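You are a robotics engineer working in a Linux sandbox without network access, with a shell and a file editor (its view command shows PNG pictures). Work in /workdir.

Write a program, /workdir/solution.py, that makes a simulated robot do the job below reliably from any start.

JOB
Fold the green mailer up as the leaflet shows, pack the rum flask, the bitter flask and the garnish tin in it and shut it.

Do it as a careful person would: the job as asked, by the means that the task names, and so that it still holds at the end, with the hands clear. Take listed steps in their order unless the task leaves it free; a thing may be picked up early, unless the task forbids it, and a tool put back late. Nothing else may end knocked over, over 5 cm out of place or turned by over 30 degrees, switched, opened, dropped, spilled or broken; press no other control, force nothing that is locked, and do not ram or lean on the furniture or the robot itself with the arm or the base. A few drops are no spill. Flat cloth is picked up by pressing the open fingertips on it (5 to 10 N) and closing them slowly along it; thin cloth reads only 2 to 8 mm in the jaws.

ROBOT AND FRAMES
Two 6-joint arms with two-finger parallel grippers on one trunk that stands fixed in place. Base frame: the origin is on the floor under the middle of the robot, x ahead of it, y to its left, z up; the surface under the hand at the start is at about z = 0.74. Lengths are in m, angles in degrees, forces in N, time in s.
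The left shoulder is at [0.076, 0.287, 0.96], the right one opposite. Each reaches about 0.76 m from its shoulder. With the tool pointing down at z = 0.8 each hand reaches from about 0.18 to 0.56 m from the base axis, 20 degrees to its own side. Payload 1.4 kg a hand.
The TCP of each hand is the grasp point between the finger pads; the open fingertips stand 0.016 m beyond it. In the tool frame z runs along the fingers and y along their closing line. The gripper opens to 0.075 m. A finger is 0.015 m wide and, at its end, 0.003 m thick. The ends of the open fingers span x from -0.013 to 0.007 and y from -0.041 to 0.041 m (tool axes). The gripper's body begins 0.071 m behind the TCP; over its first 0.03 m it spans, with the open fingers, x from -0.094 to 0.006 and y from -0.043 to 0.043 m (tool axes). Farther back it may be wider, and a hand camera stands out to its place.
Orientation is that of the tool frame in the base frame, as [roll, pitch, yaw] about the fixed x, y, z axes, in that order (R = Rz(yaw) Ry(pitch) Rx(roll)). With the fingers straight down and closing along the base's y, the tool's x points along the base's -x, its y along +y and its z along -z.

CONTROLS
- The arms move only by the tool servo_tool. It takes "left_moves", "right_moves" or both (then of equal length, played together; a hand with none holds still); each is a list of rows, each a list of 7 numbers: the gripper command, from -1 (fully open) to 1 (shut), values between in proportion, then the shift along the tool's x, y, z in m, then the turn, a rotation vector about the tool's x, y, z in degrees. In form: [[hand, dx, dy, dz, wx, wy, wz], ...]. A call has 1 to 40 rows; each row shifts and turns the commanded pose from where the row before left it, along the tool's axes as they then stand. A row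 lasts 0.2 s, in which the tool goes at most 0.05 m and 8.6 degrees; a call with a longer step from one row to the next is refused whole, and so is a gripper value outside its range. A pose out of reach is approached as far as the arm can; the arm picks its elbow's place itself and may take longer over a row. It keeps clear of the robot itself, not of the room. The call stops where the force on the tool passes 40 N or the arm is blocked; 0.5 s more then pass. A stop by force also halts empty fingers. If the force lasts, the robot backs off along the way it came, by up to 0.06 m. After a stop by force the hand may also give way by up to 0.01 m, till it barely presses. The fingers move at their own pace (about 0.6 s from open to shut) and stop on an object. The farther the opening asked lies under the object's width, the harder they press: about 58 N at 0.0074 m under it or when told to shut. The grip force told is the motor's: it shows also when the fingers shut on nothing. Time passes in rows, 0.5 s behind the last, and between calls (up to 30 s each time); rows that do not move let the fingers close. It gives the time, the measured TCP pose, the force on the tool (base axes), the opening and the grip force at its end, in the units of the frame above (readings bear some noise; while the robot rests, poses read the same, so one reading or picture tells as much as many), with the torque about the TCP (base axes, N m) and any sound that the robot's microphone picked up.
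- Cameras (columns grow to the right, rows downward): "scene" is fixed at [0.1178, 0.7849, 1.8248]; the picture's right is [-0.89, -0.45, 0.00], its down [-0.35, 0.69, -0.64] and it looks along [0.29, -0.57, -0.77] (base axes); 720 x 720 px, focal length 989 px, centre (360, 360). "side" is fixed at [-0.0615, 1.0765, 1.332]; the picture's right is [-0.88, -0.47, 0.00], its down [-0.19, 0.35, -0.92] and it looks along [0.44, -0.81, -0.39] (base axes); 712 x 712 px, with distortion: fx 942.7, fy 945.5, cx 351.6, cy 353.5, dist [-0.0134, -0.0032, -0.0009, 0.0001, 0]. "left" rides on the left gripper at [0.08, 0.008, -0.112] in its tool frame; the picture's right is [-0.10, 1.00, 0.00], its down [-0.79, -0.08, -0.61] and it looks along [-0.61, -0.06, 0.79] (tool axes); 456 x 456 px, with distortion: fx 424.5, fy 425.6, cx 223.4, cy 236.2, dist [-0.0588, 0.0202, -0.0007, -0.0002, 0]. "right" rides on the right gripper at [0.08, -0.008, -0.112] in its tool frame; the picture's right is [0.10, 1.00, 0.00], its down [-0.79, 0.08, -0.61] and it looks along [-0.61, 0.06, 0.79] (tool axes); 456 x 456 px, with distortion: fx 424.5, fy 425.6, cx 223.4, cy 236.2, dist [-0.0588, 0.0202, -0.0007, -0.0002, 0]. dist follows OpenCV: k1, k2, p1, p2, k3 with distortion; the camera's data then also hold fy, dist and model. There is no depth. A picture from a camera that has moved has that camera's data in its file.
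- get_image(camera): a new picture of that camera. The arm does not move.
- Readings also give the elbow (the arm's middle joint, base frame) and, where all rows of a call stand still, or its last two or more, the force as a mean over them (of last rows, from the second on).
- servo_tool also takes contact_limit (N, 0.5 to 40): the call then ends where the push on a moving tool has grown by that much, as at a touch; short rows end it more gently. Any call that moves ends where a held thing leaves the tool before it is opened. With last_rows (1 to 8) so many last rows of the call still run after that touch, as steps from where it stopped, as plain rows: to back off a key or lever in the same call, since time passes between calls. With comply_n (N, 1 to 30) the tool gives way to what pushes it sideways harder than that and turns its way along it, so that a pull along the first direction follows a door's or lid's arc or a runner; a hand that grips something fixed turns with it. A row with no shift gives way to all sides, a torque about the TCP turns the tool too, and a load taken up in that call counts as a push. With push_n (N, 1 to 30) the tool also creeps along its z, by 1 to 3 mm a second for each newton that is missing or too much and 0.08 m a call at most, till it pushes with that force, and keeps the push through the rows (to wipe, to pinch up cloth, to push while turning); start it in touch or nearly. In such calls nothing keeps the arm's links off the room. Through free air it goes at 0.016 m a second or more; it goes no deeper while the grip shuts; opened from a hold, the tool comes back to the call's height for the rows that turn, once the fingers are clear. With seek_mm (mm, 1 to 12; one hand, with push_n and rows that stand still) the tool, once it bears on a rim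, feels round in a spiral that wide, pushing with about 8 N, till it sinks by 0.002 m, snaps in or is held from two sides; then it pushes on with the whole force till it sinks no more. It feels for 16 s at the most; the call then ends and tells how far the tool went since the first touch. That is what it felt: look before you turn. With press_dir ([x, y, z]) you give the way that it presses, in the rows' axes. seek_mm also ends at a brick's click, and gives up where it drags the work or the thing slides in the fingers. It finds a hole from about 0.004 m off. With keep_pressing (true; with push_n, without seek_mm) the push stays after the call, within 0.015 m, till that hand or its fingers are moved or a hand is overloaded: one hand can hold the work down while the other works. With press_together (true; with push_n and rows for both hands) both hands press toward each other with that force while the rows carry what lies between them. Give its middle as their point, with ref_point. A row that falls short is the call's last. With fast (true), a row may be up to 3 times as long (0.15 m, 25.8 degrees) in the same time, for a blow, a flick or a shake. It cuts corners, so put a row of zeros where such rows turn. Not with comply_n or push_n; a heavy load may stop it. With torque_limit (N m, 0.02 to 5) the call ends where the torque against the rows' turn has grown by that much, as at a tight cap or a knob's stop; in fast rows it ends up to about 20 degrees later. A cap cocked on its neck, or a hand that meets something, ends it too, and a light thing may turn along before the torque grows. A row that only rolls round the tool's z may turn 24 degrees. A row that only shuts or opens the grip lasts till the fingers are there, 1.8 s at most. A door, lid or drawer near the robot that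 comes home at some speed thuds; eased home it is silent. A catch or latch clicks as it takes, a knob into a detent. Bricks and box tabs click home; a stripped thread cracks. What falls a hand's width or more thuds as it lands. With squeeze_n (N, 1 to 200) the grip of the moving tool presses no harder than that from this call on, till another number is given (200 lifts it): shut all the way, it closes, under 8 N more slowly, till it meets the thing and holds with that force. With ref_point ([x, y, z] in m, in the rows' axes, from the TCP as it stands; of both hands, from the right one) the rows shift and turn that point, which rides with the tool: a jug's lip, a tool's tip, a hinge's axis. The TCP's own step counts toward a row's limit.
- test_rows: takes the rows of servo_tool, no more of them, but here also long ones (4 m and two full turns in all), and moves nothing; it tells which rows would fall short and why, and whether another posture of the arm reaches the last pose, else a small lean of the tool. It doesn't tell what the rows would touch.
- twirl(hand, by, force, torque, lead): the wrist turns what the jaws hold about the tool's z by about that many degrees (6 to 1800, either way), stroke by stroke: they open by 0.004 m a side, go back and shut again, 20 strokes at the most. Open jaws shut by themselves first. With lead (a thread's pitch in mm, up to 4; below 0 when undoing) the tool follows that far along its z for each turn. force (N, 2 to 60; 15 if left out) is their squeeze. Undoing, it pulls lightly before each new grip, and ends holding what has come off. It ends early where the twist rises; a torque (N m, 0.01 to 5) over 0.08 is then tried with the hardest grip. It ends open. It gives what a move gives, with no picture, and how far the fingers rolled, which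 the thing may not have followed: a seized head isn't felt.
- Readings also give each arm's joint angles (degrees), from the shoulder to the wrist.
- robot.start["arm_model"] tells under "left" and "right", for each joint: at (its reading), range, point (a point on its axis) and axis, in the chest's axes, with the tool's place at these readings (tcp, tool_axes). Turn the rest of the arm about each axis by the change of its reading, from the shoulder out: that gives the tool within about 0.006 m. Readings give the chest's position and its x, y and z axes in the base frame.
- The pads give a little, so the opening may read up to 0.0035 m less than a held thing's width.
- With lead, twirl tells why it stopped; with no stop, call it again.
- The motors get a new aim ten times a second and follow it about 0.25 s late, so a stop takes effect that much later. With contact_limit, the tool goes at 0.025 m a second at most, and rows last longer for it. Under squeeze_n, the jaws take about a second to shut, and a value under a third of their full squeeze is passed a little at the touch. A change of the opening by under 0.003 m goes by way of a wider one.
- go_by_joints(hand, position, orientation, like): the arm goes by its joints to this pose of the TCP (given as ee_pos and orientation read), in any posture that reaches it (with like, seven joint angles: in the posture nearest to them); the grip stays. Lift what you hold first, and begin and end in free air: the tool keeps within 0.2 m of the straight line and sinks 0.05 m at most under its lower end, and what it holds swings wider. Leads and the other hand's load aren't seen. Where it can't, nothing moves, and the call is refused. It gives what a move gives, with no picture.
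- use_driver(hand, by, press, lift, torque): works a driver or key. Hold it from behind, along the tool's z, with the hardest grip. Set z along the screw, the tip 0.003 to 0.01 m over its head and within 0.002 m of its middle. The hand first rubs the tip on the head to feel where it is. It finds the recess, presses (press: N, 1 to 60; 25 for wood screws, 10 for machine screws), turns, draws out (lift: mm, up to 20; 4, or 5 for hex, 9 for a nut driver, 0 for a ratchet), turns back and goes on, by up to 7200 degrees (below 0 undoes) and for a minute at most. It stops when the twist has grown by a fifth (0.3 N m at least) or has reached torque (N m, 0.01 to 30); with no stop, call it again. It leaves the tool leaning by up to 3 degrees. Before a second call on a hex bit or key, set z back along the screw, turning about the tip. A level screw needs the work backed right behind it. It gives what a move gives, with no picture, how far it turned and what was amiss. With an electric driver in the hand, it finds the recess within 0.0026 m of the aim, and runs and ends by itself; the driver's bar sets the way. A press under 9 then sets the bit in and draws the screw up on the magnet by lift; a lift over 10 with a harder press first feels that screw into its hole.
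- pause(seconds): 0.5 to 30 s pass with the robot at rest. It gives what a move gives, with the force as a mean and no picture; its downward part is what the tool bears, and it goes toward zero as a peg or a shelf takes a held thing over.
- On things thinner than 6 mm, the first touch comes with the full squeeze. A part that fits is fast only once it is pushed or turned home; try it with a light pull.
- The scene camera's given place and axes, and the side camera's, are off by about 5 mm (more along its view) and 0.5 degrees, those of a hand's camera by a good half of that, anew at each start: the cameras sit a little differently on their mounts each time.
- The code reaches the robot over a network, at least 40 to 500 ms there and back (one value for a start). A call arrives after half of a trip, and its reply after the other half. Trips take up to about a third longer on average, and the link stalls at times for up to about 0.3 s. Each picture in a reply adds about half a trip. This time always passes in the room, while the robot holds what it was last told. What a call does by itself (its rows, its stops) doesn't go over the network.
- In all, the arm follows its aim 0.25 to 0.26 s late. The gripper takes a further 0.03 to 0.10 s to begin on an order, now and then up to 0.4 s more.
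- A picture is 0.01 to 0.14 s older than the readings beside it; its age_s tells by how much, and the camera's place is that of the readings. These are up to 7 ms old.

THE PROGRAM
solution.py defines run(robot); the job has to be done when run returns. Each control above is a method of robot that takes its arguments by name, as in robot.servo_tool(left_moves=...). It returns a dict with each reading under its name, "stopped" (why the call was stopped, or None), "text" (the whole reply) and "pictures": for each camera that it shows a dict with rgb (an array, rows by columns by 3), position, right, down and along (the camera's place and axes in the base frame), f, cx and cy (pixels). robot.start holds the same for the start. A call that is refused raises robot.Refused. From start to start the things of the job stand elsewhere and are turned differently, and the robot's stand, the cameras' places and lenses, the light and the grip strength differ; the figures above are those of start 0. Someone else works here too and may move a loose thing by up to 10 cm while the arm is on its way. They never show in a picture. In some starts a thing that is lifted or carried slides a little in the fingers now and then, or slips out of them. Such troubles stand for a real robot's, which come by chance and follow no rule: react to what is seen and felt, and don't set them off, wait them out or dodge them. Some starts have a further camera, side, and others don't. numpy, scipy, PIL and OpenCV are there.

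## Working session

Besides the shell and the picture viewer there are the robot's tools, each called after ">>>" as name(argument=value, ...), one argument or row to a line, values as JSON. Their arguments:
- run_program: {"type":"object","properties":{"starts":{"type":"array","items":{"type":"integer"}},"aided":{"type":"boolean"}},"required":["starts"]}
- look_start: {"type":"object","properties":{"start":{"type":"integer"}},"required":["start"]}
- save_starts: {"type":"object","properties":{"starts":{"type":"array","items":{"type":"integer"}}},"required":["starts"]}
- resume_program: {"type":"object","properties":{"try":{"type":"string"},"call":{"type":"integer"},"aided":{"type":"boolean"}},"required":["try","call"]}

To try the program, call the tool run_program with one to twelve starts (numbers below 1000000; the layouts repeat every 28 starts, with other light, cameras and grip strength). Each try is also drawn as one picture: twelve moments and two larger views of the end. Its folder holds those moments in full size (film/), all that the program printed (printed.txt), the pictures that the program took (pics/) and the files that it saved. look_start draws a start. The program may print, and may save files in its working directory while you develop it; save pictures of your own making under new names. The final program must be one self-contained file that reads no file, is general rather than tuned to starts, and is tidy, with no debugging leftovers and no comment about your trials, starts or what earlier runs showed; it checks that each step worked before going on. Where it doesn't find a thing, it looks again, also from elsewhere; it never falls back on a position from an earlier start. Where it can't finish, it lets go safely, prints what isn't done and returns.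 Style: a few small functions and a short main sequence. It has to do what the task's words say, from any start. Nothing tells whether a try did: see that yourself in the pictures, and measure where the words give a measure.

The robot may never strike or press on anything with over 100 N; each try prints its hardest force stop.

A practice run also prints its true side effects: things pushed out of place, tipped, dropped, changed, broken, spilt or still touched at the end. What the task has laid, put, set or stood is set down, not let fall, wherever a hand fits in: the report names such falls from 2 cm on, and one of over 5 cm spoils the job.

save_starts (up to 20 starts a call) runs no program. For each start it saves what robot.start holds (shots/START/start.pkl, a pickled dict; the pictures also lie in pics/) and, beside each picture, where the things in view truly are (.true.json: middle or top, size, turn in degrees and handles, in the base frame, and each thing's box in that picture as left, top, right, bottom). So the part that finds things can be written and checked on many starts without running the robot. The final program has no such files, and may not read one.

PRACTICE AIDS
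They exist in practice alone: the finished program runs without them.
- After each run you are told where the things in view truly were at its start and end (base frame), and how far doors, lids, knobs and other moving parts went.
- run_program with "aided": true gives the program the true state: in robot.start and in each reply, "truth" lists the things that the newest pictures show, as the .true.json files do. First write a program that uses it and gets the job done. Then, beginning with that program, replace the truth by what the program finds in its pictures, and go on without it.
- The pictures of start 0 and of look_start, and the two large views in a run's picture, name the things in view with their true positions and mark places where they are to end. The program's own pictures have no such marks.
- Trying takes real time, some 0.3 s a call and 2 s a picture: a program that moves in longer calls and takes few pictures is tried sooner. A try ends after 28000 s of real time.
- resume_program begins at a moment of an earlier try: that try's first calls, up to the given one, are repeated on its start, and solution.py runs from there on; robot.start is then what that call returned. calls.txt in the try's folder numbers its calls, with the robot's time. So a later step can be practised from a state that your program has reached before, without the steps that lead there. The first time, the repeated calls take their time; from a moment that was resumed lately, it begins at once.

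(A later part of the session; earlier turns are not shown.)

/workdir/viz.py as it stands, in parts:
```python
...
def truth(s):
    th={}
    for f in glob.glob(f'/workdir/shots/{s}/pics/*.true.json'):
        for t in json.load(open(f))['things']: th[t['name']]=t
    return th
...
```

```bash
cd /workdir; cat dev/exp.py dev/dry.py dev/lay2.py dev/far.py dev/rp.py dev/vt.py dev/chk.py solution.py; ls runs | tail -8
```

```text
from aid import *
from chk import BODY,trunk
def slack(h,spots):
    m=min(margin(h,s.pose) for s in spots)
    if m<0: return m
    return min(m,min((apply(s.pose,BODY[h])[:,2].min()-.74)*1000-4 for s in spots),min(trunk(apply(s.pose,BODY[h])) for s in spots))
def choose(A,h='left',top=35):
    r=[]
    for c,x,l in product((180,0),(-75,-35,0,35,75),(-20,-10,0,10,20,30)):
        k=l*np.cos(np.radians(c));m=slack(h,[hand_at(A.B,(x,-50,z),(k,a,c),w,Y) for z,a,w in((0,-3,75),(0,top,60),(40,0,75),(45,0,0))])
        r.append((min(m,10)-abs(l)/10-abs(abs(x)-35)/30,m,c,x,k))
    log(max(r));return max(r)[2:]
def ratchet(A,h,c,x,k,S,F,top,n=4,turn=5):
    for i in range(n):
        P=lambda z,a,w,push=(0,0,0): hand_at(A.B,(x,-50,z),(k,a,c),w,Y,push)
        if i==0: A.travel(h,P(60,0,75));A.look()
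        A.go(h,P(10,-2,75));A.go(h,P(0,-2,75),step=5,settle=1)
        A.go(h,P(2.8,-3,75,(0,0,-20)),step=8,settle=1)
        A.go(h,P(2.8,-3,70,F)._replace(width=45),settle=5,squeeze_n=S)
        w=A.width(h)
        A.go(h,*[P(2.8,a,w,F)._replace(width=45) for a in(top/3,top*2/3,top)],turn=turn)
        A.go(h,P(2.8,top-3,w,(0,0,-12))._replace(width=75),settle=2)
        A.go(h,P(15,10,75),settle=1);A.folds['front']+=7;A.look('front')
        if A.folds['front']>15: break
def zipper(A,h,c,x,k,lean,push=8):
    th=A.folds['front'];u=np.array([0,np.sin(np.radians(lean)),-np.cos(np.radians(lean))])
    edge=lambda a:on_panel('front',{'front':a},x,-119.4,1.4)
    d=min(20,(edge(th)[2]-3.5)/-u[2])
    width=lambda a:(d*np.cos(np.radians(a+lean))+2.8)/np.sin(np.radians(a+lean))
    P=lambda a,w,f=0,off=(0,0,0):hand_at(A.B,edge(a)+d*u+off,(k,-lean,c),w,-Y,(0,0,-f))
    w0=min(75,width(th)+14)
    A.go(h,P(th,w0,0,(0,-8,15)),P(th,w0,0,(0,-6,0)),step=10,settle=1)
    A.go(h,P(th,width(th)+3),step=4,settle=1,squeeze_n=200)
    for a in np.array_split(np.linspace(th,90-lean,13),3): A.go(h,*[P(b,width(b),push) for b in a],step=3)
    A.go(h,P(90-lean,0),settle=3)
    R=lambda a:hand_at(A.B,on_panel('front',{'front':a},x,-119.4+d),(k,a-90,c))
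    A.go(h,R(90),step=8,settle=1);A.folds['front']=88;A.look('front')
"""Kinematic stand-in: python3 dev/dry.py [start]; reports the least slack between rep() marks."""
import sys,runpy,pickle;sys.path[:0]=['/workdir/dev','/workdir']
from srch import *
import core,eyes,viz
from eyes import *
class Dry:
    dry=True
    class Refused(Exception): pass
    def __init__(s,start=26,full=True):
        st=viz.start(start);m=viz.truth(start)['green mailer'];s.B0=frame([*m['centre'][:2],.74],rot(Z,m['yaw']));s.truth=list(viz.truth(start).values())
        s.T={h:frame(st[h+'_ee_pos'],Rotation.from_euler('xyz',st[h+'_orientation'],degrees=True).as_matrix()) for h in SIDE};s.w={'left':75,'right':75}
        s.state,s.t,s.worst,s.n,s.full,s.notes=None,0,{},0,full,[];s.start=s.reply()|{'pictures':st['pictures']}
    def reply(s):
        r={'stopped':None,'text':'','clock':s.t}
        for h in SIDE: r.update({h+'_ee_pos':s.T[h][:3,3],h+'_orientation':Rotation.from_matrix(s.T[h][:3,:3]).as_euler('xyz',degrees=True),h+'_gripper_width':max(s.w[h],2.5)/1000,h+'_finger_force':0,h+'_wrist_force':np.zeros(3)})
        return r
    def arms(s):
        A=s.A=Bench(s);A.B=s.B0;A.calls=0
        if s.state:
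            A.__dict__.update(s.state);A.aim={h:A.to_aim(h,A.spot[h].pose) for h in SIDE};s.T=dict(A.aim);s.w=dict(A.grip);A.last=s.reply()
        to=A.to_aim;A.to_aim=lambda h,T,load=None:to(h,T)
        return A
    def low(s,k,v):
        s.worst[k]=min(s.worst.get(k,1e9),v)
    def pause(s,seconds): s.t+=seconds;return s.reply()
    def servo_tool(s,left_moves=None,right_moves=None,**o):
        M={h:m for h,m in(('left',left_moves),('right',right_moves)) if m};n=len(list(M.values())[0]);s.t+=n*.2+.6;s.n+=1
        Bi=np.linalg.inv(s.A.B);F=panel_frames(s.A.folds);trees={k:cKDTree(apply(F[k],PP[k])) for k in PANELS} if s.full else {}
        for i in range(n):
            for h,m in M.items():
                r=m[i];s.T[h]=s.T[h]@frame(r[1:4],Rotation.from_rotvec(r[4:],degrees=True).as_matrix());s.w[h]=(1-r[0])*37.5
                assert norm(r[1:4])<=.05 and norm(r[4:])<=8.6
                g=margin(h,s.T[h]);s.low(h[0]+'joint',g)
                s.low(h[0]+'trunk',trunk(np.vstack([apply(s.T[h],BODY[h]),links(h,joints(h,s.T[h]))[:330]])))
            if i%2==0 or i==n-1:
                C={h:cloud(h,s.A.from_aim(h,s.T[h]),s.w[h]) for h in SIDE};P={h:np.vstack(list(C[h].values())) for h in SIDE}
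                s.low('hands',cKDTree(P['left']).query(P['right'],distance_upper_bound=.1)[0].min()*1000-20)
                for h in M:
                    b=apply(Bi,np.vstack([v for k,v in C[h].items() if k not in('tip','fing')]))*1000;s.low(h[0]+'table',b[:,2].min()-3)
                    for k,t in trees.items(): s.low(h[0]+'/'+k,t.query(b,distance_upper_bound=20)[0].min())
        return s.reply()
    def note(s,tag):
        bad=' '.join('%s:%.0f'%kv for kv in s.worst.items() if kv[1]<8);s.worst={}
        if bad: print('%4.0f'%s.t,tag,bad)
if __name__=='__main__':
    R=Dry(int(sys.argv[1]) if len(sys.argv)>1 else 26);runpy.run_path('/workdir/solution.py')['run'](R);R.note('end');print(R.n,'calls',R.t)
from vt import *
def blank(s): m=viz.truth(s)['green mailer'];return frame([*m['centre'][:2],.74],rot(Z,m['yaw']))
def board(s):
    t=viz.truth(s);P=np.array([t[n]['centre'] for n in('rum flask','bitter flask','garnish tin') if n in t]);d=unit([*(P[-1]-P[0])[:2],0])
    c=t['goods board']['centre'] if 'goods board' in t else t['bitter flask']['centre'];return frame([*c[:2],.74],np.column_stack([d,np.cross(Z,d),Z]))
if __name__=='__main__':
  ims=[]
  for s in range(28):
    d=viz.start(s);p=d['pictures']['scene'];v=make_view(p,camera_pose(p),[],None);c=np.array([.45,.1,.74]);cell=.004;H=130
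    im=top_view(v,v.rgb[...,::-1].copy(),c,H,cell);px=lambda P:np.round((np.array(P)[:,:2]-c[:2])/cell+H).astype(np.int32)
    B=blank(s);G=frame((.42,.21,.74));w=gap(B,G)[2]
    for t in np.linspace(0,1,7)[1:]:
        C=frame(B[:3,3]+(G-B)[:3,3]*t,rot(Z,w*t)@B[:3,:3]);P=rims(C,{'front':90})[0];m=drawn(im.shape[:2],(P[:,:2]-c[:2])/cell+H).astype(np.uint8)
        cv2.drawContours(im,cv2.findContours(m,cv2.RETR_EXTERNAL,cv2.CHAIN_APPROX_NONE)[0],-1,(255,0,0) if t<1 else (0,0,255),1)
    cv2.polylines(im,[px(apply(board(s),[(.145,.06,0),(-.145,.06,0),(-.145,-.06,0),(.145,-.06,0)]))],True,(255,255,255),1)
    for x in(.163,.7): cv2.polylines(im,[px([(x,-.4),(x,.6)])],False,(0,255,255),1)
    im=np.ascontiguousarray(im.transpose(1,0,2)[::-1,::-1][30:-30]);cv2.putText(im,str(s),(3,15),0,.5,(255,255,255),2);ims.append(im)
  sheet(ims,7)
from lay2 import *
from chk import BODY,fingers
import itertools
G=lambda F,tip,lean,tilt,w=60: hand_at(F@frame(np.array(tip)/1000,rot(Y,tilt))@frame(-np.array(tip)/1000),tip,(0,-lean,-90),w).pose
for s in range(28):
    t=viz.truth(s);o=[]
    for n in('rum flask','bitter flask','garnish tin'):
        if n not in t: o.append('?');continue
        I0=frame((*t[n]['centre'][:2],.75),rot(Z,t[n]['yaw']));r=[]
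        for h in SIDE:
          for name,leans,tilts,ds,ys in(('plain',(36,),(0,),(0,),(4,)),('tilt',(36,),(-12,0,12),(0,),(4,)),('wide',(30,44),(-15,0,15),(-20,0,20),(-20,4))):
            m=max(margin(h,G(I0@frame(R=rot(Z,f+d)),(0,y,4),l,k)) for f in(0,180) for l in leans for k in tilts for d in ds for y in ys)
            if m>2: r.append(h[0]+name);break
        if not any(x[0]=='r' and x!='rwide' for x in r):
            away=unit([*(I0[:2,3]-(.06,-.3)),0]);F=frame(I0[:3,3],rot(Z,np.degrees(np.arctan2(-away[0],away[1]))))
            hook=[l for l in range(30,80,5) if max(margin('right',hand_at(F,(0,35,10),(0,-l,c)).pose) for c in(0,-180))>2]
            need=next(d for d in range(0,400,10) if max(margin('right',G(frame(-away*d/1000)@I0@frame(R=rot(Z,f)),(0,4,4),36,0)) for f in(0,180))>3)
            r.append('hook%s need%d ang%d'%(hook[:1],need,np.degrees(np.arccos(abs(I0[:3,1]@away)))))
        o.append(n[0]+':'+','.join(r))
    print(s,*o)
"""Replay helpers: the views of a logged run."""
import sys,json,time;sys.path[:0]=['/workdir','/workdir/dev']
from aid import *
from PIL import Image
def pic(f):
    p=json.load(open(f[:-4]+'.json'));p['rgb']=np.array(Image.open(f).convert('RGB'));return p
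class Shot:
    def __init__(s,p): s.p=p
    def get_image(s,camera): return {'pictures':{camera:s.p}}
def bench(st,robot=None):
    A=Bench.__new__(Bench);A.__dict__.update(st);A.robot=robot;return A
def shots(run,start):
    d='/workdir/runs/%03d_start%d/'%(run,start);S=states(d+'state.pkl');fs=[f for f in sorted(glob.glob(d+'pics/*.png')) if int(os.path.basename(f).split('_')[0])>0]
    I=[i for i,s in enumerate(S) if s['next']=='get_image'];fs=fs[-len(I):]
    return S,[(S[i],f,S[min(i+1,len(S)-1)].get('truth')) for i,f in zip(I,fs)]
def view(st,f,noise=(.2,1),**over):
    return bench(st|over,Shot(pic(f))).view(f.split('_')[-1][:-4],noise)
import sys,time;sys.path[:0]=['/workdir','/workdir/dev']
import viz,pickle
from vision import *
def reading(st,h): return frame(st[h+'_ee_pos'],Rotation.from_euler('xyz',st[h+'_orientation'],degrees=True).as_matrix())
def show(v,f=None,i=0,size=456):
    im=v.rgb[...,::-1].copy();im[v.clear==0]=im[v.clear==0]*.6+(60,0,60)
    if f is not None:
        P,F=rims(f.B,f.folds);pose=f.poses[i];u=project(v.K,pose,P+np.sign(((pose[:3,3]-P)*F).sum(1,keepdims=True))*F);used,n,g=edge_gaps(v,u,3)
        for p,e in zip(u[used],g): cv2.circle(im,tuple(np.round(p*8).astype(int)),8,(255,255,0) if abs(e)<1.5 else (0,0,255),-1,cv2.LINE_AA,3)
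    return cv2.resize(im,(size,size),interpolation=cv2.INTER_AREA)
def sheet(ims,cols,out='/tmp/m.png'):
    ims=ims+[ims[0]*0]*(-len(ims)%cols);cv2.imwrite(out,np.vstack([np.hstack(ims[i:i+cols]) for i in range(0,len(ims),cols)]))
FLAT=dict.fromkeys(PANELS,0.0)
if __name__=='__main__':
    ims=[]
    for s in range(28):
        d=viz.start(s);m=viz.truth(s)['green mailer'];B=frame([*m['centre'][:2],.74],rot(Z,m['yaw']))
        parts=sum([arm_parts(h,reading(d,h),75) for h in SIDE],[]);o=[s]
        for c,noise in(('scene',(.5,5)),('left',(3,10))):
            t=time.time();p=d['pictures'][c];v=make_view(p,camera_pose(p),parts,noise);C=search(v,frame((.45,.1,.74)),FLAT,180) if c=='scene' else B;f=fit([v],B,FLAT,{'place':.01,'yaw':.01},(40,40,30,20,12,8,5,3,3,3));D=np.linalg.inv(B)@C;o+=[(D[:2,3]*1000).round(),turn_of(D[:3,:3])[2].round()]*(c=='scene')
            e=np.linalg.inv(v.pose)@f.poses[0];o+=[c,f.count,round(f.share,2),turn_of(e[:3,:3]).round(1),(e[:3,3]*1000).round(),'%.2fs'%(time.time()-t)]
            if s in(0,1,2,4,5,23): ims.append(show(v,f))
        print(*o)
    sheet(ims,4)
import cv2
from model import *
from shape import *
from scipy.spatial import cKDTree
def cloud(h,T,w):
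    q=joints(h,T); f=fingers(w/1000)
    parts={'tip':apply(T,f[f[:,2]>.004]),'fing':apply(T,f[f[:,2]<=.004]),'body':apply(T,BODY[h][BODY[h][:,0]<.02]),'cam':apply(T,BODY[h][BODY[h][:,0]>=.02])}
    if q is not None: parts['arm']=links(h,q)
    return parts
def pdist(P,poly):
    a=np.array(poly,float);b=np.roll(a,-1,0);d=b-a;p=P[:,None,:2]-a
    t=np.clip((p*d).sum(2)/(d*d).sum(1),0,1);e=np.linalg.norm(p-t[...,None]*d,axis=2).min(1)
    cr=((a[:,1]>P[:,1:2])!=(b[:,1]>P[:,1:2]))&(P[:,:1]<a[:,0]+(P[:,1:2]-a[:,1])*d[:,0]/(d[:,1]+1e-9))
    e[cr.sum(1)%2==1]=0
    return np.hypot(e,P[:,2])-1.4
def clear(h,T,w,B,folds,other=None,lim=8,skip=()):
    out=[];F=panel_frames(folds);C=cloud(h,T,w)
    for part,P in C.items():
        P=apply(np.linalg.inv(B),P)*1000
        if part!='tip':
            if P[:,2].min()<lim: out.append((P[:,2].min(),part,'table'))
        for n,(_,_,_,poly) in PANELS.items():
            if n in skip or (part=='tip' and n=='base'): continue
            d=pdist(apply(np.linalg.inv(F[n]),P),poly).min()
            if d<lim: out.append((d,part,n))
    if other:
        O=cloud(*other);tree=cKDTree(np.vstack(list(O.values())))
        for part,P in C.items():
            d=tree.query(P)[0].min()*1000
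            if d<lim+15: out.append((d,part,'HAND'))
    return ' '.join('%s/%s:%.0f'%(a,b.replace('left ','l').replace('right ','r').replace(' ',''),d) for d,a,b in sorted(out))
def draw(hands,B,folds,views=((0,0),(90,0),(0,89)),size=420,k=.85,c=(0,0,90)):
    ims=[]
    for az,el in views:
        im=np.full((size,size,3),255,np.uint8);R=rot(X,el)@rot(Z,-az)
        pr=lambda P:(((np.asarray(P)-c)@R.T)[:,[0,2]]*[k,-k]+size/2).astype(np.int32)
        for (h,T,w),col in zip(hands,((200,80,0),(0,0,200),(0,150,200),(150,0,150))):
            for P in cloud(h,T,w).values():
                u=pr(apply(np.linalg.inv(B),P)*1000);u=u[((u>=0)&(u<size)).all(1)];im[u[:,1],u[:,0]]=col
        for n,F in panel_frames(folds).items(): cv2.polylines(im,[pr(apply(F,np.c_[PANELS[n][3],np.zeros(len(PANELS[n][3]))]))],True,(0,130,0),1)
        ims.append(im)
    return np.hstack(ims)

def trunk(P):
    return 1000*min(np.maximum(P[:,0]-.163,P[:,2]-.853).min(),np.maximum(np.hypot(P[:,0]-.06,abs(P[:,1])-.3)-.07,P[:,2]-.97).min())
import sys; sys.path[:0]=['/workdir/dev','/workdir']
from exp import *
def run(robot):
    A=setup(robot,fix=True);h='left';c,x,k=choose(A)
    ratchet(A,h,c,x,k,10,(0,4,-22),35)
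    zipper(A,h,c,x,k,0)
058_start15
058_start26
058_start7
059_start25
060_start13
060_start26
060_start27
060_start7
```

```bash
cd /workdir; cat dev/shape.py dev/srch.py viz.py; for s in 13 26 27 7; do echo == $s; cut -c1-200 runs/060_start$s/log.txt | tail -32; done
```

```text
import numpy as np
from kin import *
def box(x,y,z,s=.008):
    g=[np.linspace(a,b,max(2,int(abs(b-a)/s)+2)) for a,b in (x,y,z)]
    P=np.stack(np.meshgrid(*g,indexing='ij'),-1).reshape(-1,3)
    lo,hi=P.min(0),P.max(0); return P[((P==lo)|(P==hi)).any(1)]
def cyl(a,b,r,s=.012):
    a,b=np.array(a,float),np.array(b,float);z=unit(b-a);R=axes(z,X if abs(z[0])<.9 else Y)
    t=np.linspace(0,2*np.pi,max(6,int(6.3*r/s)),endpoint=False);c=np.c_[np.cos(t),np.sin(t),0*t]@R.T
    return np.vstack([a+(b-a)*u+c*r for u in np.linspace(0,1,max(2,int(np.linalg.norm(b-a)/s)+1))]+[a+c*r/2,b+c*r/2])
D=[0,11,23,34,45,55,62];WID=[10,24,35,45,60,79,95];TH=np.interp(D,[0,20,40,62],[2,5,11,20])
def fingers(w):
    P=[]
    for d in np.arange(0,62.1,3.1):
        wd,th=np.interp(d,D,WID),np.interp(d,D,TH)
        for x in np.linspace(7-wd,7,max(3,int(wd/6))):
            for s in(-1,1): P+=[(x,s*w*500,16-d),(x,s*(w*500+th),16-d)]
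    return np.array(P)/1000
def body(h):
    s=SIDE[h]
    return np.vstack([box((-.088,.006),(-.043,.043),(-.046,-.071)),cyl((-.044,0,-.071),(-.044,0,-.195),.03),cyl((-.014,0,-.125),(.08,.008*s,-.125),.006),box((.066,.098),(.008*s-.014,.008*s+.014),(-.104,-.135))])
BODY={h:body(h) for h in SIDE}
def links(h,q):
    F=chain(h,q)
    return np.vstack([apply(F[3],cyl((0,0,-.074),(.085,0,-.074),.03)),apply(F[3],cyl((0,-.035,0),(0,.035,0),.032)),apply(F[3],cyl((.06,0,-.074),(.03,0,0),.025)),apply(F[2],cyl((0,0,.06),(.245,0,.06),.03,.02)),apply(F[2],cyl((0,-.04,0),(0,.04,0),.045,.02)),apply(F[1],cyl((0,0,0),(0,0,.264),.035,.02))])
from chk import *
from core import *
import itertools
def box_at(x,y,yaw=-90): return frame((x,y,TABLE),rot(Z,yaw))
def _pts(poly,s=2.5):
    poly=np.array(poly,float);lo,hi=poly.min(0),poly.max(0)
    g=np.stack(np.meshgrid(np.arange(lo[0],hi[0],s),np.arange(lo[1],hi[1],s)),-1).reshape(-1,2);g=np.c_[g,0*g[:,0]]
    e=np.vstack([a+(b-a)*np.linspace(0,1,int(np.linalg.norm(b-a)/1.5)+2)[:,None] for a,b in zip(poly,np.roll(poly,-1,0))])
    return np.vstack([g[pdist(g,poly)<-1.39],np.c_[e,0*e[:,0]]])
PP={n:_pts(p[3]) for n,p in PANELS.items()}
def tree(folds,names):
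    F=panel_frames(folds);return cKDTree(np.vstack([apply(F[n],PP[n]) for n in names]),balanced_tree=False,compact_nodes=False)
def rate(h,Bs,tip,ang,w,finger,trees,others,touch,items=False):
    """least slack (mm / deg) of one pose, with its name"""
    out=[]
    for B in Bs:
        T=hand_at(B,tip,ang,w,finger).pose;m=margin(h,T);out.append((m,'joint'))
        if m<0: return (m-60,'joint')
        L=links(h,joints(h,T));out.append((trunk(np.vstack([apply(T,BODY[h]),L[:330]])),'trunk'))
    T=hand_at(np.eye(4),tip,ang,w,finger).pose;f=fingers(w/1000);d=16-f[:,2]*1000
    f=apply(T,f)*1000;b=apply(T,BODY[h])*1000;L=apply(np.linalg.inv(B),L)*1000;allp=np.vstack([b,L])
    out.append((allp[:,2].min()-5,'table'));out.append(((f[:,2]+12-d*.25)[d>8].min(),'ftable'))
    if items: 
        k=allp[:,0]>items
        if k.any(): out.append((allp[k,2].min()-32,'items'))
    if min(out)[0]<0: return (min(out)[0]-30,min(out)[1])
    out.append((trees[0].query(allp,distance_upper_bound=30)[0].min()-4,'body'))
    if trees[1] is not None: out.append((trees[1].query(f,distance_upper_bound=30)[0].min()*1.5,'finger'))
    for Fi,poly,sg in trees[2]:
        p=apply(Fi,f);k=(pdist(p*[1,1,0],poly)<-1.39)&(d>touch)
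        if k.any(): out.append(((-sg*p[k,2]-1.4)[:].min()*2+8,'touch'))
    if others is not None: out.append((others.query(np.vstack([allp,f]),distance_upper_bound=50)[0].min()-12,'hand'))
    return min(out)
def prep(h,Bs,wp,other):
    names=list(PANELS);t=wp.get('on',[]);fo=wp['folds']
    trees=[tree(fo,names),tree(fo,[n for n in names if n not in t and n not in wp.get('skip',[])]),[(np.linalg.inv(panel_frames(fo)[n]),PANELS[n][3],wp.get('sign',1)) for n in t]]
    o=wp.get('other',other)
    if o is not None:
        B=Bs[-1];o=cKDTree(apply(np.linalg.inv(B),np.vstack(list(cloud(OTHER[h],hand_at(B,*o).pose,o[2] if len(o)>2 else 0).values())))*1000)
    return trees,o
def check(h,Bs,wps,angs,other=None,touch=8,items=False):
    for wp,a in zip(wps,angs):
        trees,o=prep(h,Bs,wp,other);r=rate(h,Bs,wp['tip'],a,wp.get('w',0),wp.get('finger'),trees,o,touch,items)
        print('  ',np.round(wp['tip']),a,'%.0f %s'%r,[joints(h,hand_at(B,wp['tip'],a,wp.get('w',0),wp.get('finger')).pose).round().astype(int).tolist() if r[1]=='joint' and r[0]>-149 else '' for B in Bs])
def search(h,Bs,wps,rights,backs,cams,other=None,touch=8,items=False,cap=14,smooth=.02):
    G=np.array(list(itertools.product(rights,backs,cams)),float);Rq=Rotation.from_matrix([attitude(*g) for g in G]).as_quat()
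    D=np.degrees(2*np.arccos(np.clip(abs(Rq@Rq.T),0,1)));C=smooth*D+(D/30)**2*smooth*30;cost=None;back=[]
    for wp in wps:
        trees,o=prep(h,Bs,wp,other)
        s=np.array([rate(h,Bs,wp['tip'],g,wp.get('w',0),wp.get('finger'),trees,o,touch,items)[0] for g in G])
        c=(np.maximum(cap-s,0)/5)**2
        if cost is None: cost=c
        else: M=cost[:,None]+C;back.append(M.argmin(0));cost=M.min(0)+c
    k=[cost.argmin()]
    for b in back[::-1]: k.append(b[k[-1]])
    angs=[tuple(int(v) for v in G[i]) for i in k[::-1]];check(h,Bs,wps,angs,other,touch,items);return angs
import numpy as np,cv2,json,pickle,glob
def project(cam,P):
    P=np.asarray(P,float); d=P-np.asarray(cam['position'])
    x=d@np.asarray(cam['right']);y=d@np.asarray(cam['down']);z=d@np.asarray(cam['along'])
    x=x/z;y=y/z
    if cam.get('dist') is not None:
        k1,k2,p1,p2,k3=cam['dist'];r2=x*x+y*y;g=1+k1*r2+k2*r2*r2+k3*r2**3
        x,y=x*g+2*p1*x*y+p2*(r2+2*x*x),y*g+p1*(r2+2*y*y)+2*p2*x*y
    return np.stack([cam['f']*x+cam['cx'],cam.get('fy',cam['f'])*y+cam['cy']],-1)
def rectify(cam,c,yaw,z,xr,yr,res):
    a=np.radians(yaw);X,Y=np.meshgrid(np.arange(xr[0],xr[1],res),np.arange(yr[1],yr[0],-res))
    P=np.stack([c[0]+X*np.cos(a)-Y*np.sin(a),c[1]+X*np.sin(a)+Y*np.cos(a),X*0+z],-1)
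    uv=project(cam,P).astype(np.float32)
    return cv2.remap(cam['rgb'],uv[...,0]-.5,uv[...,1]-.5,cv2.INTER_CUBIC)
def truth(s):
    th={}
    for f in glob.glob(f'/workdir/shots/{s}/pics/*.true.json'):
        for t in json.load(open(f))['things']: th[t['name']]=t
    return th
def start(s): return pickle.load(open(f'/workdir/shots/{s}/start.pkl','rb'))
== 13
moved [ 0.   0.  -0.   0.1 -0.   0. ] 0.99 378 [12, 12]
adjust [ 1.91 -2.13 24.9  -0.04 -0.59 -0.9 ] [-1.33 -0.03  0.1   4.75  1.67 -0.56  0.17 -0.06 -0.09  2.43  0.29  3.85] [ 1.89  0.29 -0.85  1.01  0.09  2.05  0.29 -0.23 -0.1  -0.86 -2.39  1.94] rms 0.8
world [  0.    0.    1.9 -10.3  -0.7   0. ] 115.2
#56  l[-8 317 194]e[-1 0 0]F[-2 1 0]w75.0 
(9.0, 15.502451877322283, 180, -35, np.float64(-10.0))
#57 ratchet:16 l[-35 -89 59]e[0 -2 -1]F[-6 9 0]w75.0 
  look ratchet:16 v3 n615 sh0.98 err[0.7 -1.7 0.1]
#61 ratchet:17 l[-35 -88 9]e[0 0 1]F[1 -2 1]w75.0 
#62 ratchet:17 l[-35 -87 3]e[0 1 5]F[-2 5 8]w75.0 
#63 ratchet:18 l[-37 -88 0]e[-2 0 -1]F[3 2 24]w74.2 
#64 ratchet:19 l[-36 -84 -1]e[-1 1 -2]F[0 0 24]w70.7 
#65 ratchet:21 l[-39 -71 15]e[-4 8 -8]F[-1 3 27]w57.6 fr=12 
#66 ratchet:22 l[-37 -81 23]e[-2 -2 2]F[-1 5 20]w74.3 
#67 ratchet:23 l[-36 -89 21]e[-1 -2 -1]F[-2 4 0]w74.8 
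  look ratchet:23 v3 n540 sh0.98 err[0.8 -1.3 0.0] fr:7>12(1)/12
#71 ratchet:17 l[-31 -93 12]e[4 -6 4]F[-2 4 6]w74.7 
#72 ratchet:17 l[-35 -88 4]e[0 -1 5]F[3 -4 9]w74.7 
#73 ratchet:18 l[-37 -89 0]e[-2 -1 -1]F[0 6 24]w74.5 
#74 ratchet:19 l[-36 -85 -2]e[-1 0 -3]F[0 2 25]w68.4 
#75 ratchet:21 l[-37 -74 16]e[-2 4 -6]F[-2 0 23]w57.9 fr=50 
#76 ratchet:22 l[-36 -87 24]e[-1 -8 3]F[-2 3 14]w74.2 fr=18 
#77 ratchet:23 l[-36 -89 21]e[-1 -2 -1]F[-4 7 1]w75.2 
  look ratchet:23 v3 n540 sh0.98 err[0.4 -1.3 0.0] fr:19>18(1)/18
#81 zipper:32 l[-36 -88 6]e[-1 -1 2]F[-3 6 4]w71.8 
#82 zipper:33 l[-36 -87 6]e[-1 -1 2]F[-4 7 4]w61.1 
#83 zipper:34 l[-34 -92 25]e[1 1 -1]F[3 -5 11]w23.0 fr=41 box[0 3 0|0 0 0] 
#84 zipper:34 l[-34 -79 40]e[1 -1 -2]F[2 -5 11]w11.5 fr=62 box[0 3 0|0 0 0] 
#85 zipper:34 l[-35 -57 46]e[0 0 -2]F[2 -5 10]w3.5 fr=87 box[0 3 0|0 0 0] 
#86 zipper:35 l[-36 -56 48]e[-1 1 -1]F[3 -3 3]w2.8 fr=88 box[0 3 0|0 0 0] 
#87 zipper:37 l[-35 -56 48]e[0 1 -1]F[2 -2 2]w2.8 box[0 3 0|0 0 0] 
  look zipper:37 v3 n613 sh0.98 err[1.1 0.2 0.0] fr:88>88(1)/89
== 26
moved [0.  0.  0.  0.1 0.  0. ] 0.99 430 [12, 12]
adjust [-0.92 -4.31 -2.92 -0.17 -1.11 -1.62] [ 0.79  0.63 -0.36  0.08  0.73 -0.6  -0.11  0.02 -0.03  2.37  5.22 -1.95] [-0.58  0.23  0.3   0.82 -0.6  -0.67  0.17  0.02  0.01 -0.46 -2.56  6.36] rms 0.8
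world [ 0.   0.  -0.6 -3.6  1.7  0. ] 143.7
#57  l[-406 -210 194]e[0 1 -1]F[-1 2 0]w75.2 
(8.410135352447782, 9.410135352447782, 0, -35, np.float64(-10.0))
#58 ratchet:16 l[-43 -88 64]e[-8 0 4]F[0 2 -1]w75.2 
#59 ratchet:16 l[-35 -88 61]e[0 0 1]F[0 0 1]w75.2 
  look ratchet:16 v3 n637 sh0.98 err[0.7 0.9 -0.1]
#63 ratchet:17 l[-35 -88 10]e[0 0 1]F[-1 -1 3]w75.2 
#64 ratchet:17 l[-34 -88 3]e[1 -1 4]F[-3 -3 10]w74.8 
#65 ratchet:18 l[-38 -93 0]e[-3 -6 -1]F[-2 2 25]w74.3 
#66 ratchet:19 l[-37 -89 1]e[-2 -4 0]F[-2 -3 26]w66.4 box[-1 -3 1|0 0 0] 
#67 ratchet:21 l[-38 -79 20]e[-3 -2 -2]F[1 -4 20]w61.7 fr=40 box[-1 -3 0|0 0 0] 
#68 ratchet:22 l[-37 -87 24]e[-2 -9 4]F[0 3 13]w74.4 fr=15 box[-1 -3 0|0 0 0] 
#69 ratchet:23 l[-33 -88 23]e[2 -1 2]F[0 2 -2]w75.0 box[-1 -3 0|0 0 0] 
  look ratchet:23 v3 n578 sh0.98 err[0.1 0.8 0.0] fr:7>14(1)/15
#73 ratchet:17 l[-34 -88 10]e[1 -1 2]F[0 4 -2]w75.0 
#74 ratchet:17 l[-33 -88 3]e[2 -1 4]F[-2 -3 10]w75.0 
#75 ratchet:18 l[-37 -93 0]e[-2 -6 -1]F[-3 4 27]w74.6 
#76 ratchet:19 l[-33 -88 4]e[2 -3 3]F[-1 -2 7]w67.5 stopped in row 4 (left hand): the force on the tool passed its limit at 40 N (the readings are from after the stop); the commanded pose is now the m
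== 27
moved [0.  0.  0.3 0.7 1.  0. ] 0.97 86 [10, 12]
adjust [ -1.75 -11.24  12.89  -0.29  -1.21   1.82] [ 1.22  0.17  0.62 -3.46  0.83  2.05  0.22  0.06 -0.01  0.21 -3.36 -2.22] [-2.26  0.6   0.8   0.25 -1.64  1.19 -0.09 -0.19 -0.18  2.35 -1.62 -7.22] r
world [ 0.   0.  -1.5  4.   2.5  0. ] 121.6
#55  l[410 -11 196]e[0 0 2]F[-1 3 -1]w74.9 
(8.0, 10.261478604278931, 0, 35, np.float64(20.0))
#56 ratchet:16 l[35 -88 62]e[0 0 2]F[5 6 1]w74.9 
  look ratchet:16 v3 n442 sh0.98 err[-0.1 -1.3 0.0]
#60 ratchet:17 l[35 -88 10]e[0 0 2]F[8 7 0]w74.9 
#61 ratchet:17 l[35 -88 3]e[0 0 4]F[3 3 6]w74.9 
#62 ratchet:18 l[38 -88 -1]e[3 -1 -2]F[0 4 23]w74.6 
#63 ratchet:19 l[37 -84 -3]e[2 1 -4]F[2 -1 26]w68.1 
#64 ratchet:21 l[36 -76 16]e[1 2 -7]F[1 -2 20]w56.8 fr=14 
#65 ratchet:22 l[34 -86 23]e[-1 -7 3]F[2 0 11]w74.3 
#66 ratchet:23 l[34 -86 23]e[-1 1 2]F[3 3 1]w75.1 
  look ratchet:23 v3 n405 sh0.98 err[0.1 -0.3 -0.1] fr:7>14(1)/14
#70 ratchet:17 l[34 -88 10]e[-1 -1 2]F[5 6 2]w75.1 
#71 ratchet:17 l[34 -87 3]e[-1 0 4]F[1 0 6]w75.1 
#72 ratchet:18 l[38 -89 -1]e[3 -1 -2]F[0 4 25]w74.8 
#73 ratchet:19 l[37 -84 -3]e[2 1 -4]F[1 -1 26]w66.4 
#74 ratchet:21 l[38 -75 16]e[3 2 -6]F[2 -2 20]w58.9 fr=53 
#75 ratchet:22 l[35 -85 24]e[0 -7 4]F[0 -1 13]w74.4 fr=24 
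#76 ratchet:23 l[36 -87 22]e[1 0 1]F[3 4 0]w75.2 
  look ratchet:23 v3 n402 sh0.97 err[0.2 -0.3 0.0] fr:21>24(1)/24
#80 zipper:32 l[36 -88 8]e[1 0 2]F[0 0 0]w66.1 
#81 zipper:33 l[36 -87 7]e[1 0 1]F[-2 -3 1]w54.9 
#82 zipper:34 l[35 -86 25]e[0 3 -1]F[-4 -6 9]w23.0 fr=47 
#83 zipper:34 l[36 -75 36]e[1 1 -3]F[-3 -4 8]w12.3 fr=66 
#84 zipper:34 l[36 -56 40]e[1 1 -5]F[-6 -6 4]w2.7 fr=89 
#85 zipper:35 l[36 -49 47]e[1 9 3]F[3 4 4]w2.2 fr=86 box[-1 14 0|0 0 1] 
#86 zipper:37 l[35 -48 47]e[0 9 3]F[-2 -1 4]w2.2 box[-1 14 0|0 0 1] 
  look zipper:37 v3 n351 sh0.95 err[0.6 -2.6 0.1] fr:88>83(0)/86
== 7
moved [ 0.   0.  -0.  -0.2 -0.   0. ] 1.0 226 [11, 12]
adjust [-0.17 -2.79 19.73  0.06 -0.63 -1.81] [ 0.22  0.02  0.18 -1.51 -1.45  5.63 -0.46  0.41  0.13  2.08 -1.15 -2.08] [-0.92 -0.34  0.33  0.65  1.22 -0.22  0.19 -0.    0.05 -2.21 -0.83  0.59] rms 0.9
world [ 0.   0.  -0.7  1.8 -3.5  0. ] 128.8
#56  l[-262 -33 194]e[1 0 0]F[2 -3 -3]w74.8 
(10.0, 24.675333661534424, 180, 35, np.float64(-0.0))
#57 ratchet:16 l[35 -88 61]e[0 0 1]F[1 2 -1]w74.8 
  look ratchet:16 v3 n585 sh0.98 err[0.1 0.6 -0.2]
#61 ratchet:17 l[35 -87 10]e[0 0 1]F[0 1 3]w74.8 
#62 ratchet:17 l[35 -87 1]e[0 0 2]F[1 0 10]w74.8 
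#63 ratchet:18 l[34 -92 0]e[-1 -4 -1]F[1 7 21]w74.6 
#64 ratchet:19 l[35 -88 0]e[0 -4 -1]F[3 -1 22]w67.3 
#65 ratchet:21 l[36 -71 15]e[1 7 -7]F[2 1 9]w46.7 fr=11 
#66 ratchet:22 l[36 -83 23]e[1 -5 2]F[2 3 10]w74.4 
#67 ratchet:23 l[35 -87 21]e[0 0 -1]F[1 2 -2]w74.6 
  look ratchet:23 v3 n539 sh0.97 err[-0.2 -0.3 -0.3] fr:7>11(1)/11
#71 ratchet:17 l[35 -86 9]e[0 1 0]F[2 3 -2]w74.6 
#72 ratchet:17 l[35 -87 1]e[0 0 2]F[3 2 13]w74.8 
#73 ratchet:18 l[34 -91 0]e[-1 -4 -1]F[-1 8 21]w74.1 
#74 ratchet:19 l[35 -88 1]e[0 -3 0]F[1 -5 23]w63.6 
#75 ratchet:21 l[34 -77 19]e[-1 -1 -2]F[-1 -7 11]w57.8 fr=49 
#76 ratchet:22 l[36 -85 23]e[1 -8 4]F[2 3 7]w74.2 fr=20 
#77 ratchet:23 l[35 -87 22]e[0 0 0]F[2 3 -2]w74.8 
  look ratchet:23 v3 n527 sh0.98 err[0.0 -0.1 -0.2] fr:18>21(1)/20
#81 zipper:32 l[35 -86 4]e[0 0 1]F[0 -3 1]w72.7 
#82 zipper:33 l[35 -85 4]e[0 0 1]F[1 1 0]w61.0 
#83 zipper:34 l[35 -86 5]e[0 5 -20]F[0 0 6]w53.1 fr=22 stopped in row 3 (left hand): the force on the tool passed its limit at 40 N (the readings are from after the stop); the commanded pose is now th
```

```bash
cd /workdir; python3 dev/lay2.py; ls runs/0[45]*/ | head -30
```

```text
runs/040_start26/:
calls.txt
film
film.png
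pics
printed.txt
solution.py
state.pkl

runs/041_start26/:
calls.txt
film
film.png
pics
printed.txt
solution.py
state.pkl

runs/042_start26/:
calls.txt
film
film.png
pics
printed.txt
solution.py
state.pkl

runs/043_start26/:
calls.txt
film
```

View /tmp/m.png

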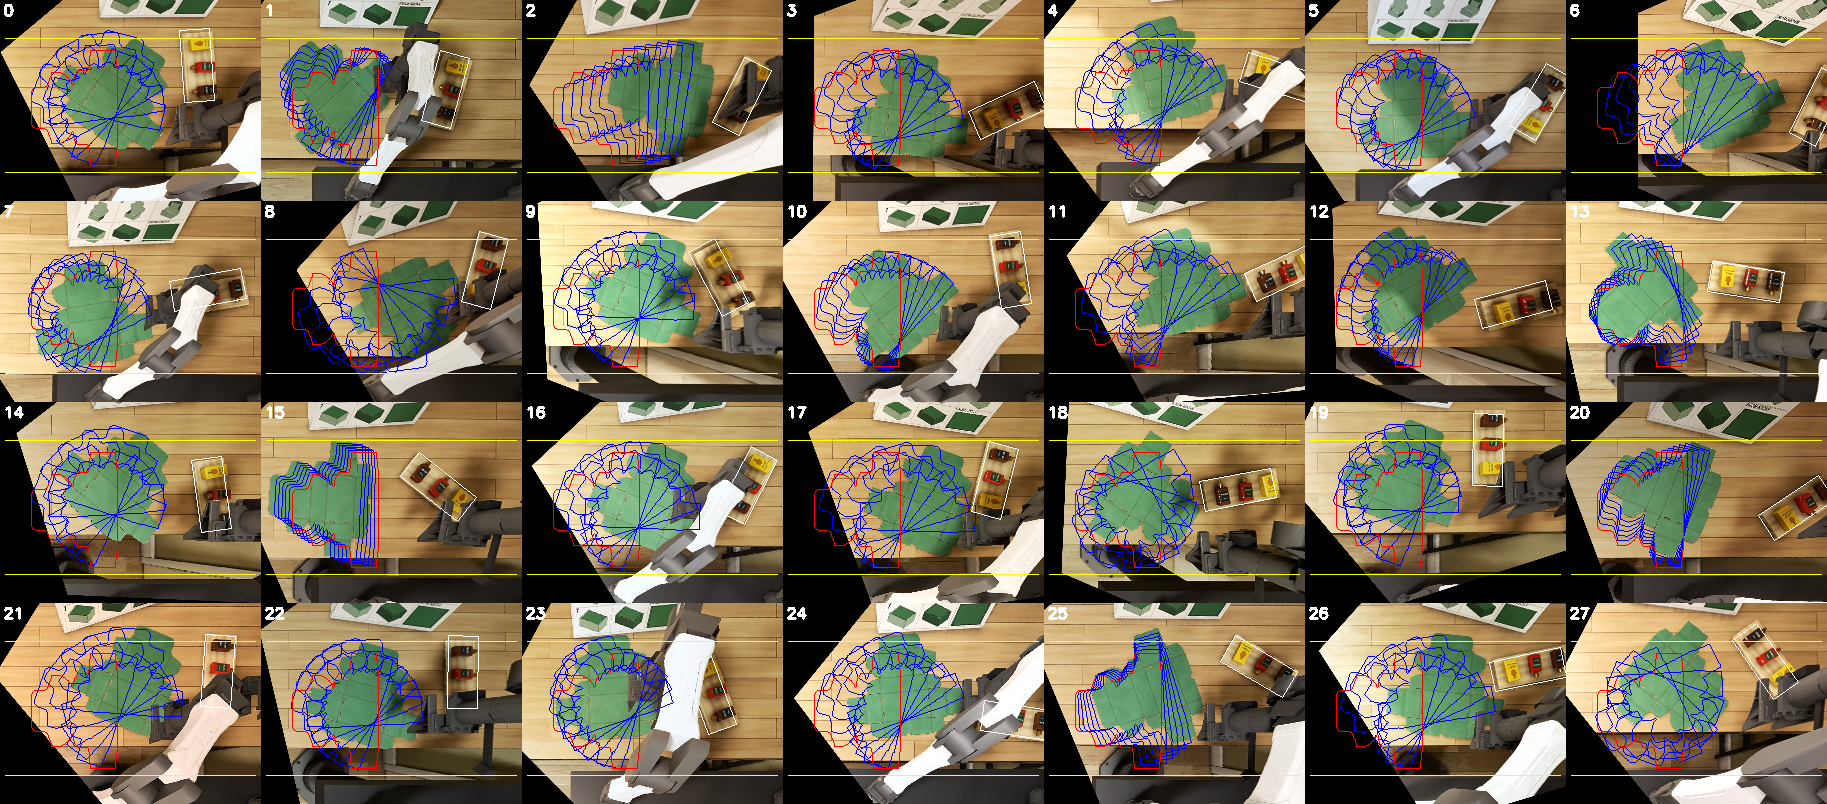

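```bash
cd /workdir; for r in 030 034 038 042 046 050 053 055 056; do echo "== $r"; tail -n +3 runs/${r}_start*/solution.py | cut -c1-260 | head -14; done; python3 - <<'E'
import viz
print(viz.truth(6).keys())
for k,v in viz.truth(6).items():
    if 'mailer' not in k: print(k,v)
E
```

```text
== 030
def run(robot):
    A=setup(robot)
    park(A,'right')
    ratchet(A,'left','front',-35,180)
    pinch_low(A,'left',-35,180)
    carry(A,'left',FIRST@frame((0,-.012,0)))
    let_go_wall(A,'left')
    ratchet(A,'left','flap',30,0)
    raise_back(A)
    pinch_wall(A,'left',25,180)
    carry(A,'left',WORK)
    let_go_wall(A,'left',20)
    overbend_back(A)
    overbend_front(A)
== 034
def probe(A):
    if dry(A.robot): return
    rng=np.random.default_rng(0);out=[]
    A.travel({'left':Spot(frame((.33,.3,.92),axes(-Z,Y)),0),'right':Spot(frame((.33,-.3,.92),axes(-Z,-Y)),0)})
    while len(out)<250:
        h=rng.choice(['left','right']);s=SIDE[h]
        T=hand_at(np.eye(4),(rng.uniform(220,360),s*rng.uniform(-150,400),rng.uniform(745,850)),(-rng.uniform(0,55),s*rng.uniform(-20,50),rng.uniform(0,360))).pose
        if margin(h,T)<5: continue
        F=chain(h,joints(h,T))
        if not .1<min(F[3][0,3],F[4][0,3])<.24: continue
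        D=np.linalg.inv(A.aim[h])@T
        r=A.robot.test_rows(**{h+'_moves':[[1,*map(float,D[:3,3]),*map(float,turn_of(D[:3,:3]))]]});out.append((h,T,r['text']))
    pickle.dump(out,open('probe.pkl','wb'))
def run(robot):
== 038
def run(robot):
    A=setup(robot,(37,149));s=1
    h, n = HAND[s], NAME[s]; N = (n + 'outer', n + 'top', n + 'inner')
    Q=lambda z,w,f=0: with_palm(at(A.B,s,(95,38,z),(0,-52,-90),w),f)
    A.move({h:[Q(26,11.5)]},step=8,settle=2);rep(A,'near',h[0],*N,'back','front')
    for z,f in ((20,0),(16,0),(13,0),(13,10),(13,18),(13,25)):
        A.move({h:[Q(z,11.5,f)]},step=4,settle=2);rep(A,'down %d %d'%(z,f),h[0],*N,'back','front')
    A.jaws(h,0);rep(A,'squeeze',h[0],*N,'back','front')
    A.jaws(h,25);rep(A,'open',h[0],*N,'back','front')
    A.move({h:[Q(20,30)]});A.move({h: [raised(A.spot[h], 70)]});rep(A,'free',h[0],*N,'back','front');hover(A,s);snap(A,'right')
== 042
def run(robot):
    A=setup(robot,(41,175));s=1
    h, n = HAND[s], NAME[s]; N = (n + 'outer', n + 'top', n + 'inner')
    P = lambda tip, lean, front, w=0: at(A.B, s, tip + (0,-3,0), (lean, -front, -90), w, -X)
    for b,r,lean,w in ((225,52,20,55),(240,54,12,40),(252,54,6,27),(262,54,2,16)):
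        A.move({h: [P(polar(95, 66, r, b), lean, 30, w)]}, step=8, settle=2); rep(A, 'roll%d' % b, h[0], *N, 'back', 'front')
    A.move({h: [at(A.B, s, (95, -3, 13), (0, -30, -90))]}, settle=4); snap(A); rep(A, 'squeezed', h[0], *N, 'back', 'front')
    A.jaws(h, 30); rep(A, 'open', h[0], *N);A.move({h: [backed(A.spot[h], 80)]}); snap(A); rep(A, 'free', '', *N, 'back', 'front')
    Q=lambda z,f=0: at(A.B,s,(91,-15,z),(10,-10,-15),push=(0,0,-f))
    A.travel({h:Q(90)});A.move({h:[Q(68)]},step=6,settle=1);rep(A,'on',h[0],*N)
    for f in (6,12,18,25):
        A.move({h:[Q(66,f)]},step=6,settle=1);rep(A,'press%d'%f,h[0],*N)
    A.move({h:[Q(90)]});hover(A,s);snap(A,'right');rep(A, 'free', '', *N, 'back', 'front')
== 046
def run(robot):
    A=setup(robot,(42,193));look(A)
    let_go_front(A,-1);park(A,'left')
    hold_front(A,1,0)
    carry(A,'right',SECOND)
    A.move({'right':[at(A.B, 1, on_panel('front', {'front': 88}, 45, -56.5 - 40), (30, -2, 0), 0, push=(0, 0, -10))]},step=8,settle=1);rep(A,'held','r','front');look(A)
    hover(A,-1)
    fold_ear(A,-1,'back');fold_ear(A,-1,'front');stand_back(A,-1)
    roll_side(A,-1)
    let_go_front(A,1);snap(A,'scene');snap(A,'left');snap(A,'right')
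== 050
def run(robot):
    A=setup(robot,(47,253));look(A)
    N=('left outer','left top','left inner');h='left';s=-1
    S=lambda z,w,x=95:at(A.B,s,(x,-7+(z-14)*-.4,z),(0,-30,-90),w)
    A.travel({h:S(95,30)});A.move({h:[S(50,30)]});A.move({h:[S(16,30)]},step=10,settle=1);rep(A,'down','l',*N)
    A.jaws(h,0,rows=6,squeeze_n=6);rep(A,'sq6','l',*N)
    A.move({h:[S(11,0)]},step=2,settle=2);rep(A,'sq6 down','l',*N)
    A.jaws(h,0,rows=4,squeeze_n=15);rep(A,'sq15','l',*N)
    A.jaws(h,0,rows=4,squeeze_n=200);rep(A,'sq200','l',*N)
    A.jaws(h,0,rows=4,squeeze_n=6);rep(A,'sq6','l',*N)
    A.move({h:[S(7,0)]},step=2,settle=2);rep(A,'sq6 down','l',*N)
    A.jaws(h,30);rep(A,'open','l',*N)
    A.move({h:[S(90,30)]});latch(A,s)
== 053
def run(robot):
    A=setup(robot,(52,374));look(A);A.folds['flap']=48
    shut(A)
== 055
def run(robot):
    A=setup(robot,(52,374));look(A);A.folds['flap']=48
    shut(A)
== 056
def run(robot):
    A=setup(robot,(52,374));look(A);A.folds['flap']=48
    shut(A)
dict_keys(['green mailer', 'rum flask', 'green mailer inside', 'bitter flask', 'garnish tin', 'green mailer front wall', 'green mailer left front ear', 'goods board', 'green mailer left outer wall', 'green mailer right front ear', 'green mailer left wall top', 'green mailer left inner wall', 'green mailer right outer wall', 'green mailer back wall', 'green mailer left back ear', 'green mailer right inner wall'])
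rum flask {'name': 'rum flask', 'centre': [0.341, -0.348, 0.76], 'size': [0.042, 0.088, 0.02], 'yaw': -26.0, 'tilt': 0, 'foot_top_z': [0.75, 0.77]}
bitter flask {'name': 'bitter flask', 'centre': [0.424, -0.388, 0.76], 'size': [0.042, 0.088, 0.02], 'yaw': -30.0, 'tilt': 0, 'foot_top_z': [0.75, 0.77]}
garnish tin {'name': 'garnish tin', 'centre': [0.506, -0.429, 0.759], 'size': [0.048, 0.085, 0.018], 'yaw': -23.0, 'tilt': 0, 'foot_top_z': [0.75, 0.768]}
goods board {'name': 'goods board', 'centre': [0.424, -0.388, 0.745], 'size': [0.12, 0.29, 0.01], 'yaw': -116.0, 'tilt': 0, 'foot_top_z': [0.74, 0.75]}
```

```bash
cd /workdir; for r in 051 052; do echo "== $r"; tail -n +3 runs/${r}_start*/solution.py | cut -c1-260 | head -14; done; grep -h "rest\|free\|let go" runs/04[4-7]_start26/printed.txt runs/05[12]_start26/printed.txt | cut -c1-170 | head -40
```

```text
== 051
def run(robot):
    A=setup(robot,(50,278));look(A)
    for s in('left ','right '): A.folds.update({s+'outer':90,s+'top':88,s+'inner':92,s+'front ear':90,s+'back ear':90})
    A.move({'right':[Spot(A.spot['right'].pose,0)]},step=8)
    park(A,'left')
    carry(A,'right',FINAL)
    let_go_front(A,1);snap(A,'scene')
    for n,x in zip(GOODS,(-55,55,0)): pack(A,n,x)
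    snap(A,'scene');hover(A,1);hover(A,-1)
    hold_front(A,-1,6);fold_wing(A,1);let_go_front(A,-1)
    hold_front(A,1,6);fold_wing(A,-1);let_go_front(A,1)
== 052
def run(robot):
    A=setup(robot,(50,278));look(A)
    for s in('left ','right '): A.folds.update({s+'outer':90,s+'top':88,s+'inner':92,s+'front ear':90,s+'back ear':90})
    A.move({'right':[Spot(A.spot['right'].pose,0)]},step=8)
    park(A,'left')
    carry(A,'right',FINAL)
    let_go_front(A,1);snap(A,'scene')
    for n,x in zip(GOODS,(-55,55,0)): pack(A,n,x)
    snap(A,'scene');hover(A,1);hover(A,-1)
    hold_front(A,-1,6);fold_wing(A,1);let_go_front(A,-1)
    hold_front(A,1,6);fold_wing(A,-1);let_go_front(A,1)
    crease_flap(A);shut(A)
#247 free louter=0.0 ltop=None linner=None box[-1 3 -0|-0 0 0]
#253 free louter=None ltop=18.2 linner=-0.7 bk=87.1 fr=86.7 box[-1 3 -0|0 0 0]
#258 let go fr=None bk=None box[-1 3 0|-1 0 0]
#198 let go fr=None bk=None box[1 1 -0|-0 -0 -0]
#215 rest lbkE=None bk=87.1 box[1 2 -0|0 0 -1]
#223 rest lfrE=88.8 fr=87.2 box[-0 -0 -1|0 -0 0]
#230 rest bk=87.1 lbkE=None lfrE=88.8 box[-0 0 -1|0 -0 0]
#247 free louter=90.2 ltop=4.9 linner=-1.1 box[-23 -16 19|4 9 8]
#253 free louter=17.2 ltop=16.2 linner=36.0 bk=None fr=91.3 box[-39 -1 52|15 22 -14]
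#258 let go fr=83.0 bk=82.8 box[-149 -132 14|7 22 -66]
#247 free louter=89.7 ltop=77.7 linner=101.5 box[-1 1 -0|0 -0 1]
#253 free louter=89.6 ltop=83.6 linner=None bk=86.9 fr=87.1 box[-1 1 -0|0 0 1]
#258 let go fr=None bk=None box[-1 1 -0|-0 -0 0]
#286 let go fr=86.8 bk=86.7 box[-0 -0 0|0 0 -0]
#344 rest rwing=101.0 bk=87.6 lid=None box[-0 2 -0|0 -0 0]
#349 let go fr=None bk=None box[0 0 0|-0 -0 0]
#367 rest lwing=101.1 bk=86.9 lid=None box[-0 0 -0|-0 0 -0]
#372 let go fr=None bk=None box[-0 0 -0|0 0 0]
#286 let go fr=86.8 bk=86.7 box[0 -0 0|0 0 -0]
#339 rest rwing=90.7 bk=87.2 lid=None box[-0 1 -0|-0 0 1]
#344 let go fr=None bk=None box[1 0 0|-0 -0 -0]
#357 rest lwing=90.7 bk=86.8 lid=None box[-0 0 -0|0 0 -0]
#362 let go fr=None bk=None box[-0 0 -0|0 0 0]
#374 rest flap=None lid=None bk=None box[3 12 -0|-0 0 -0]
```

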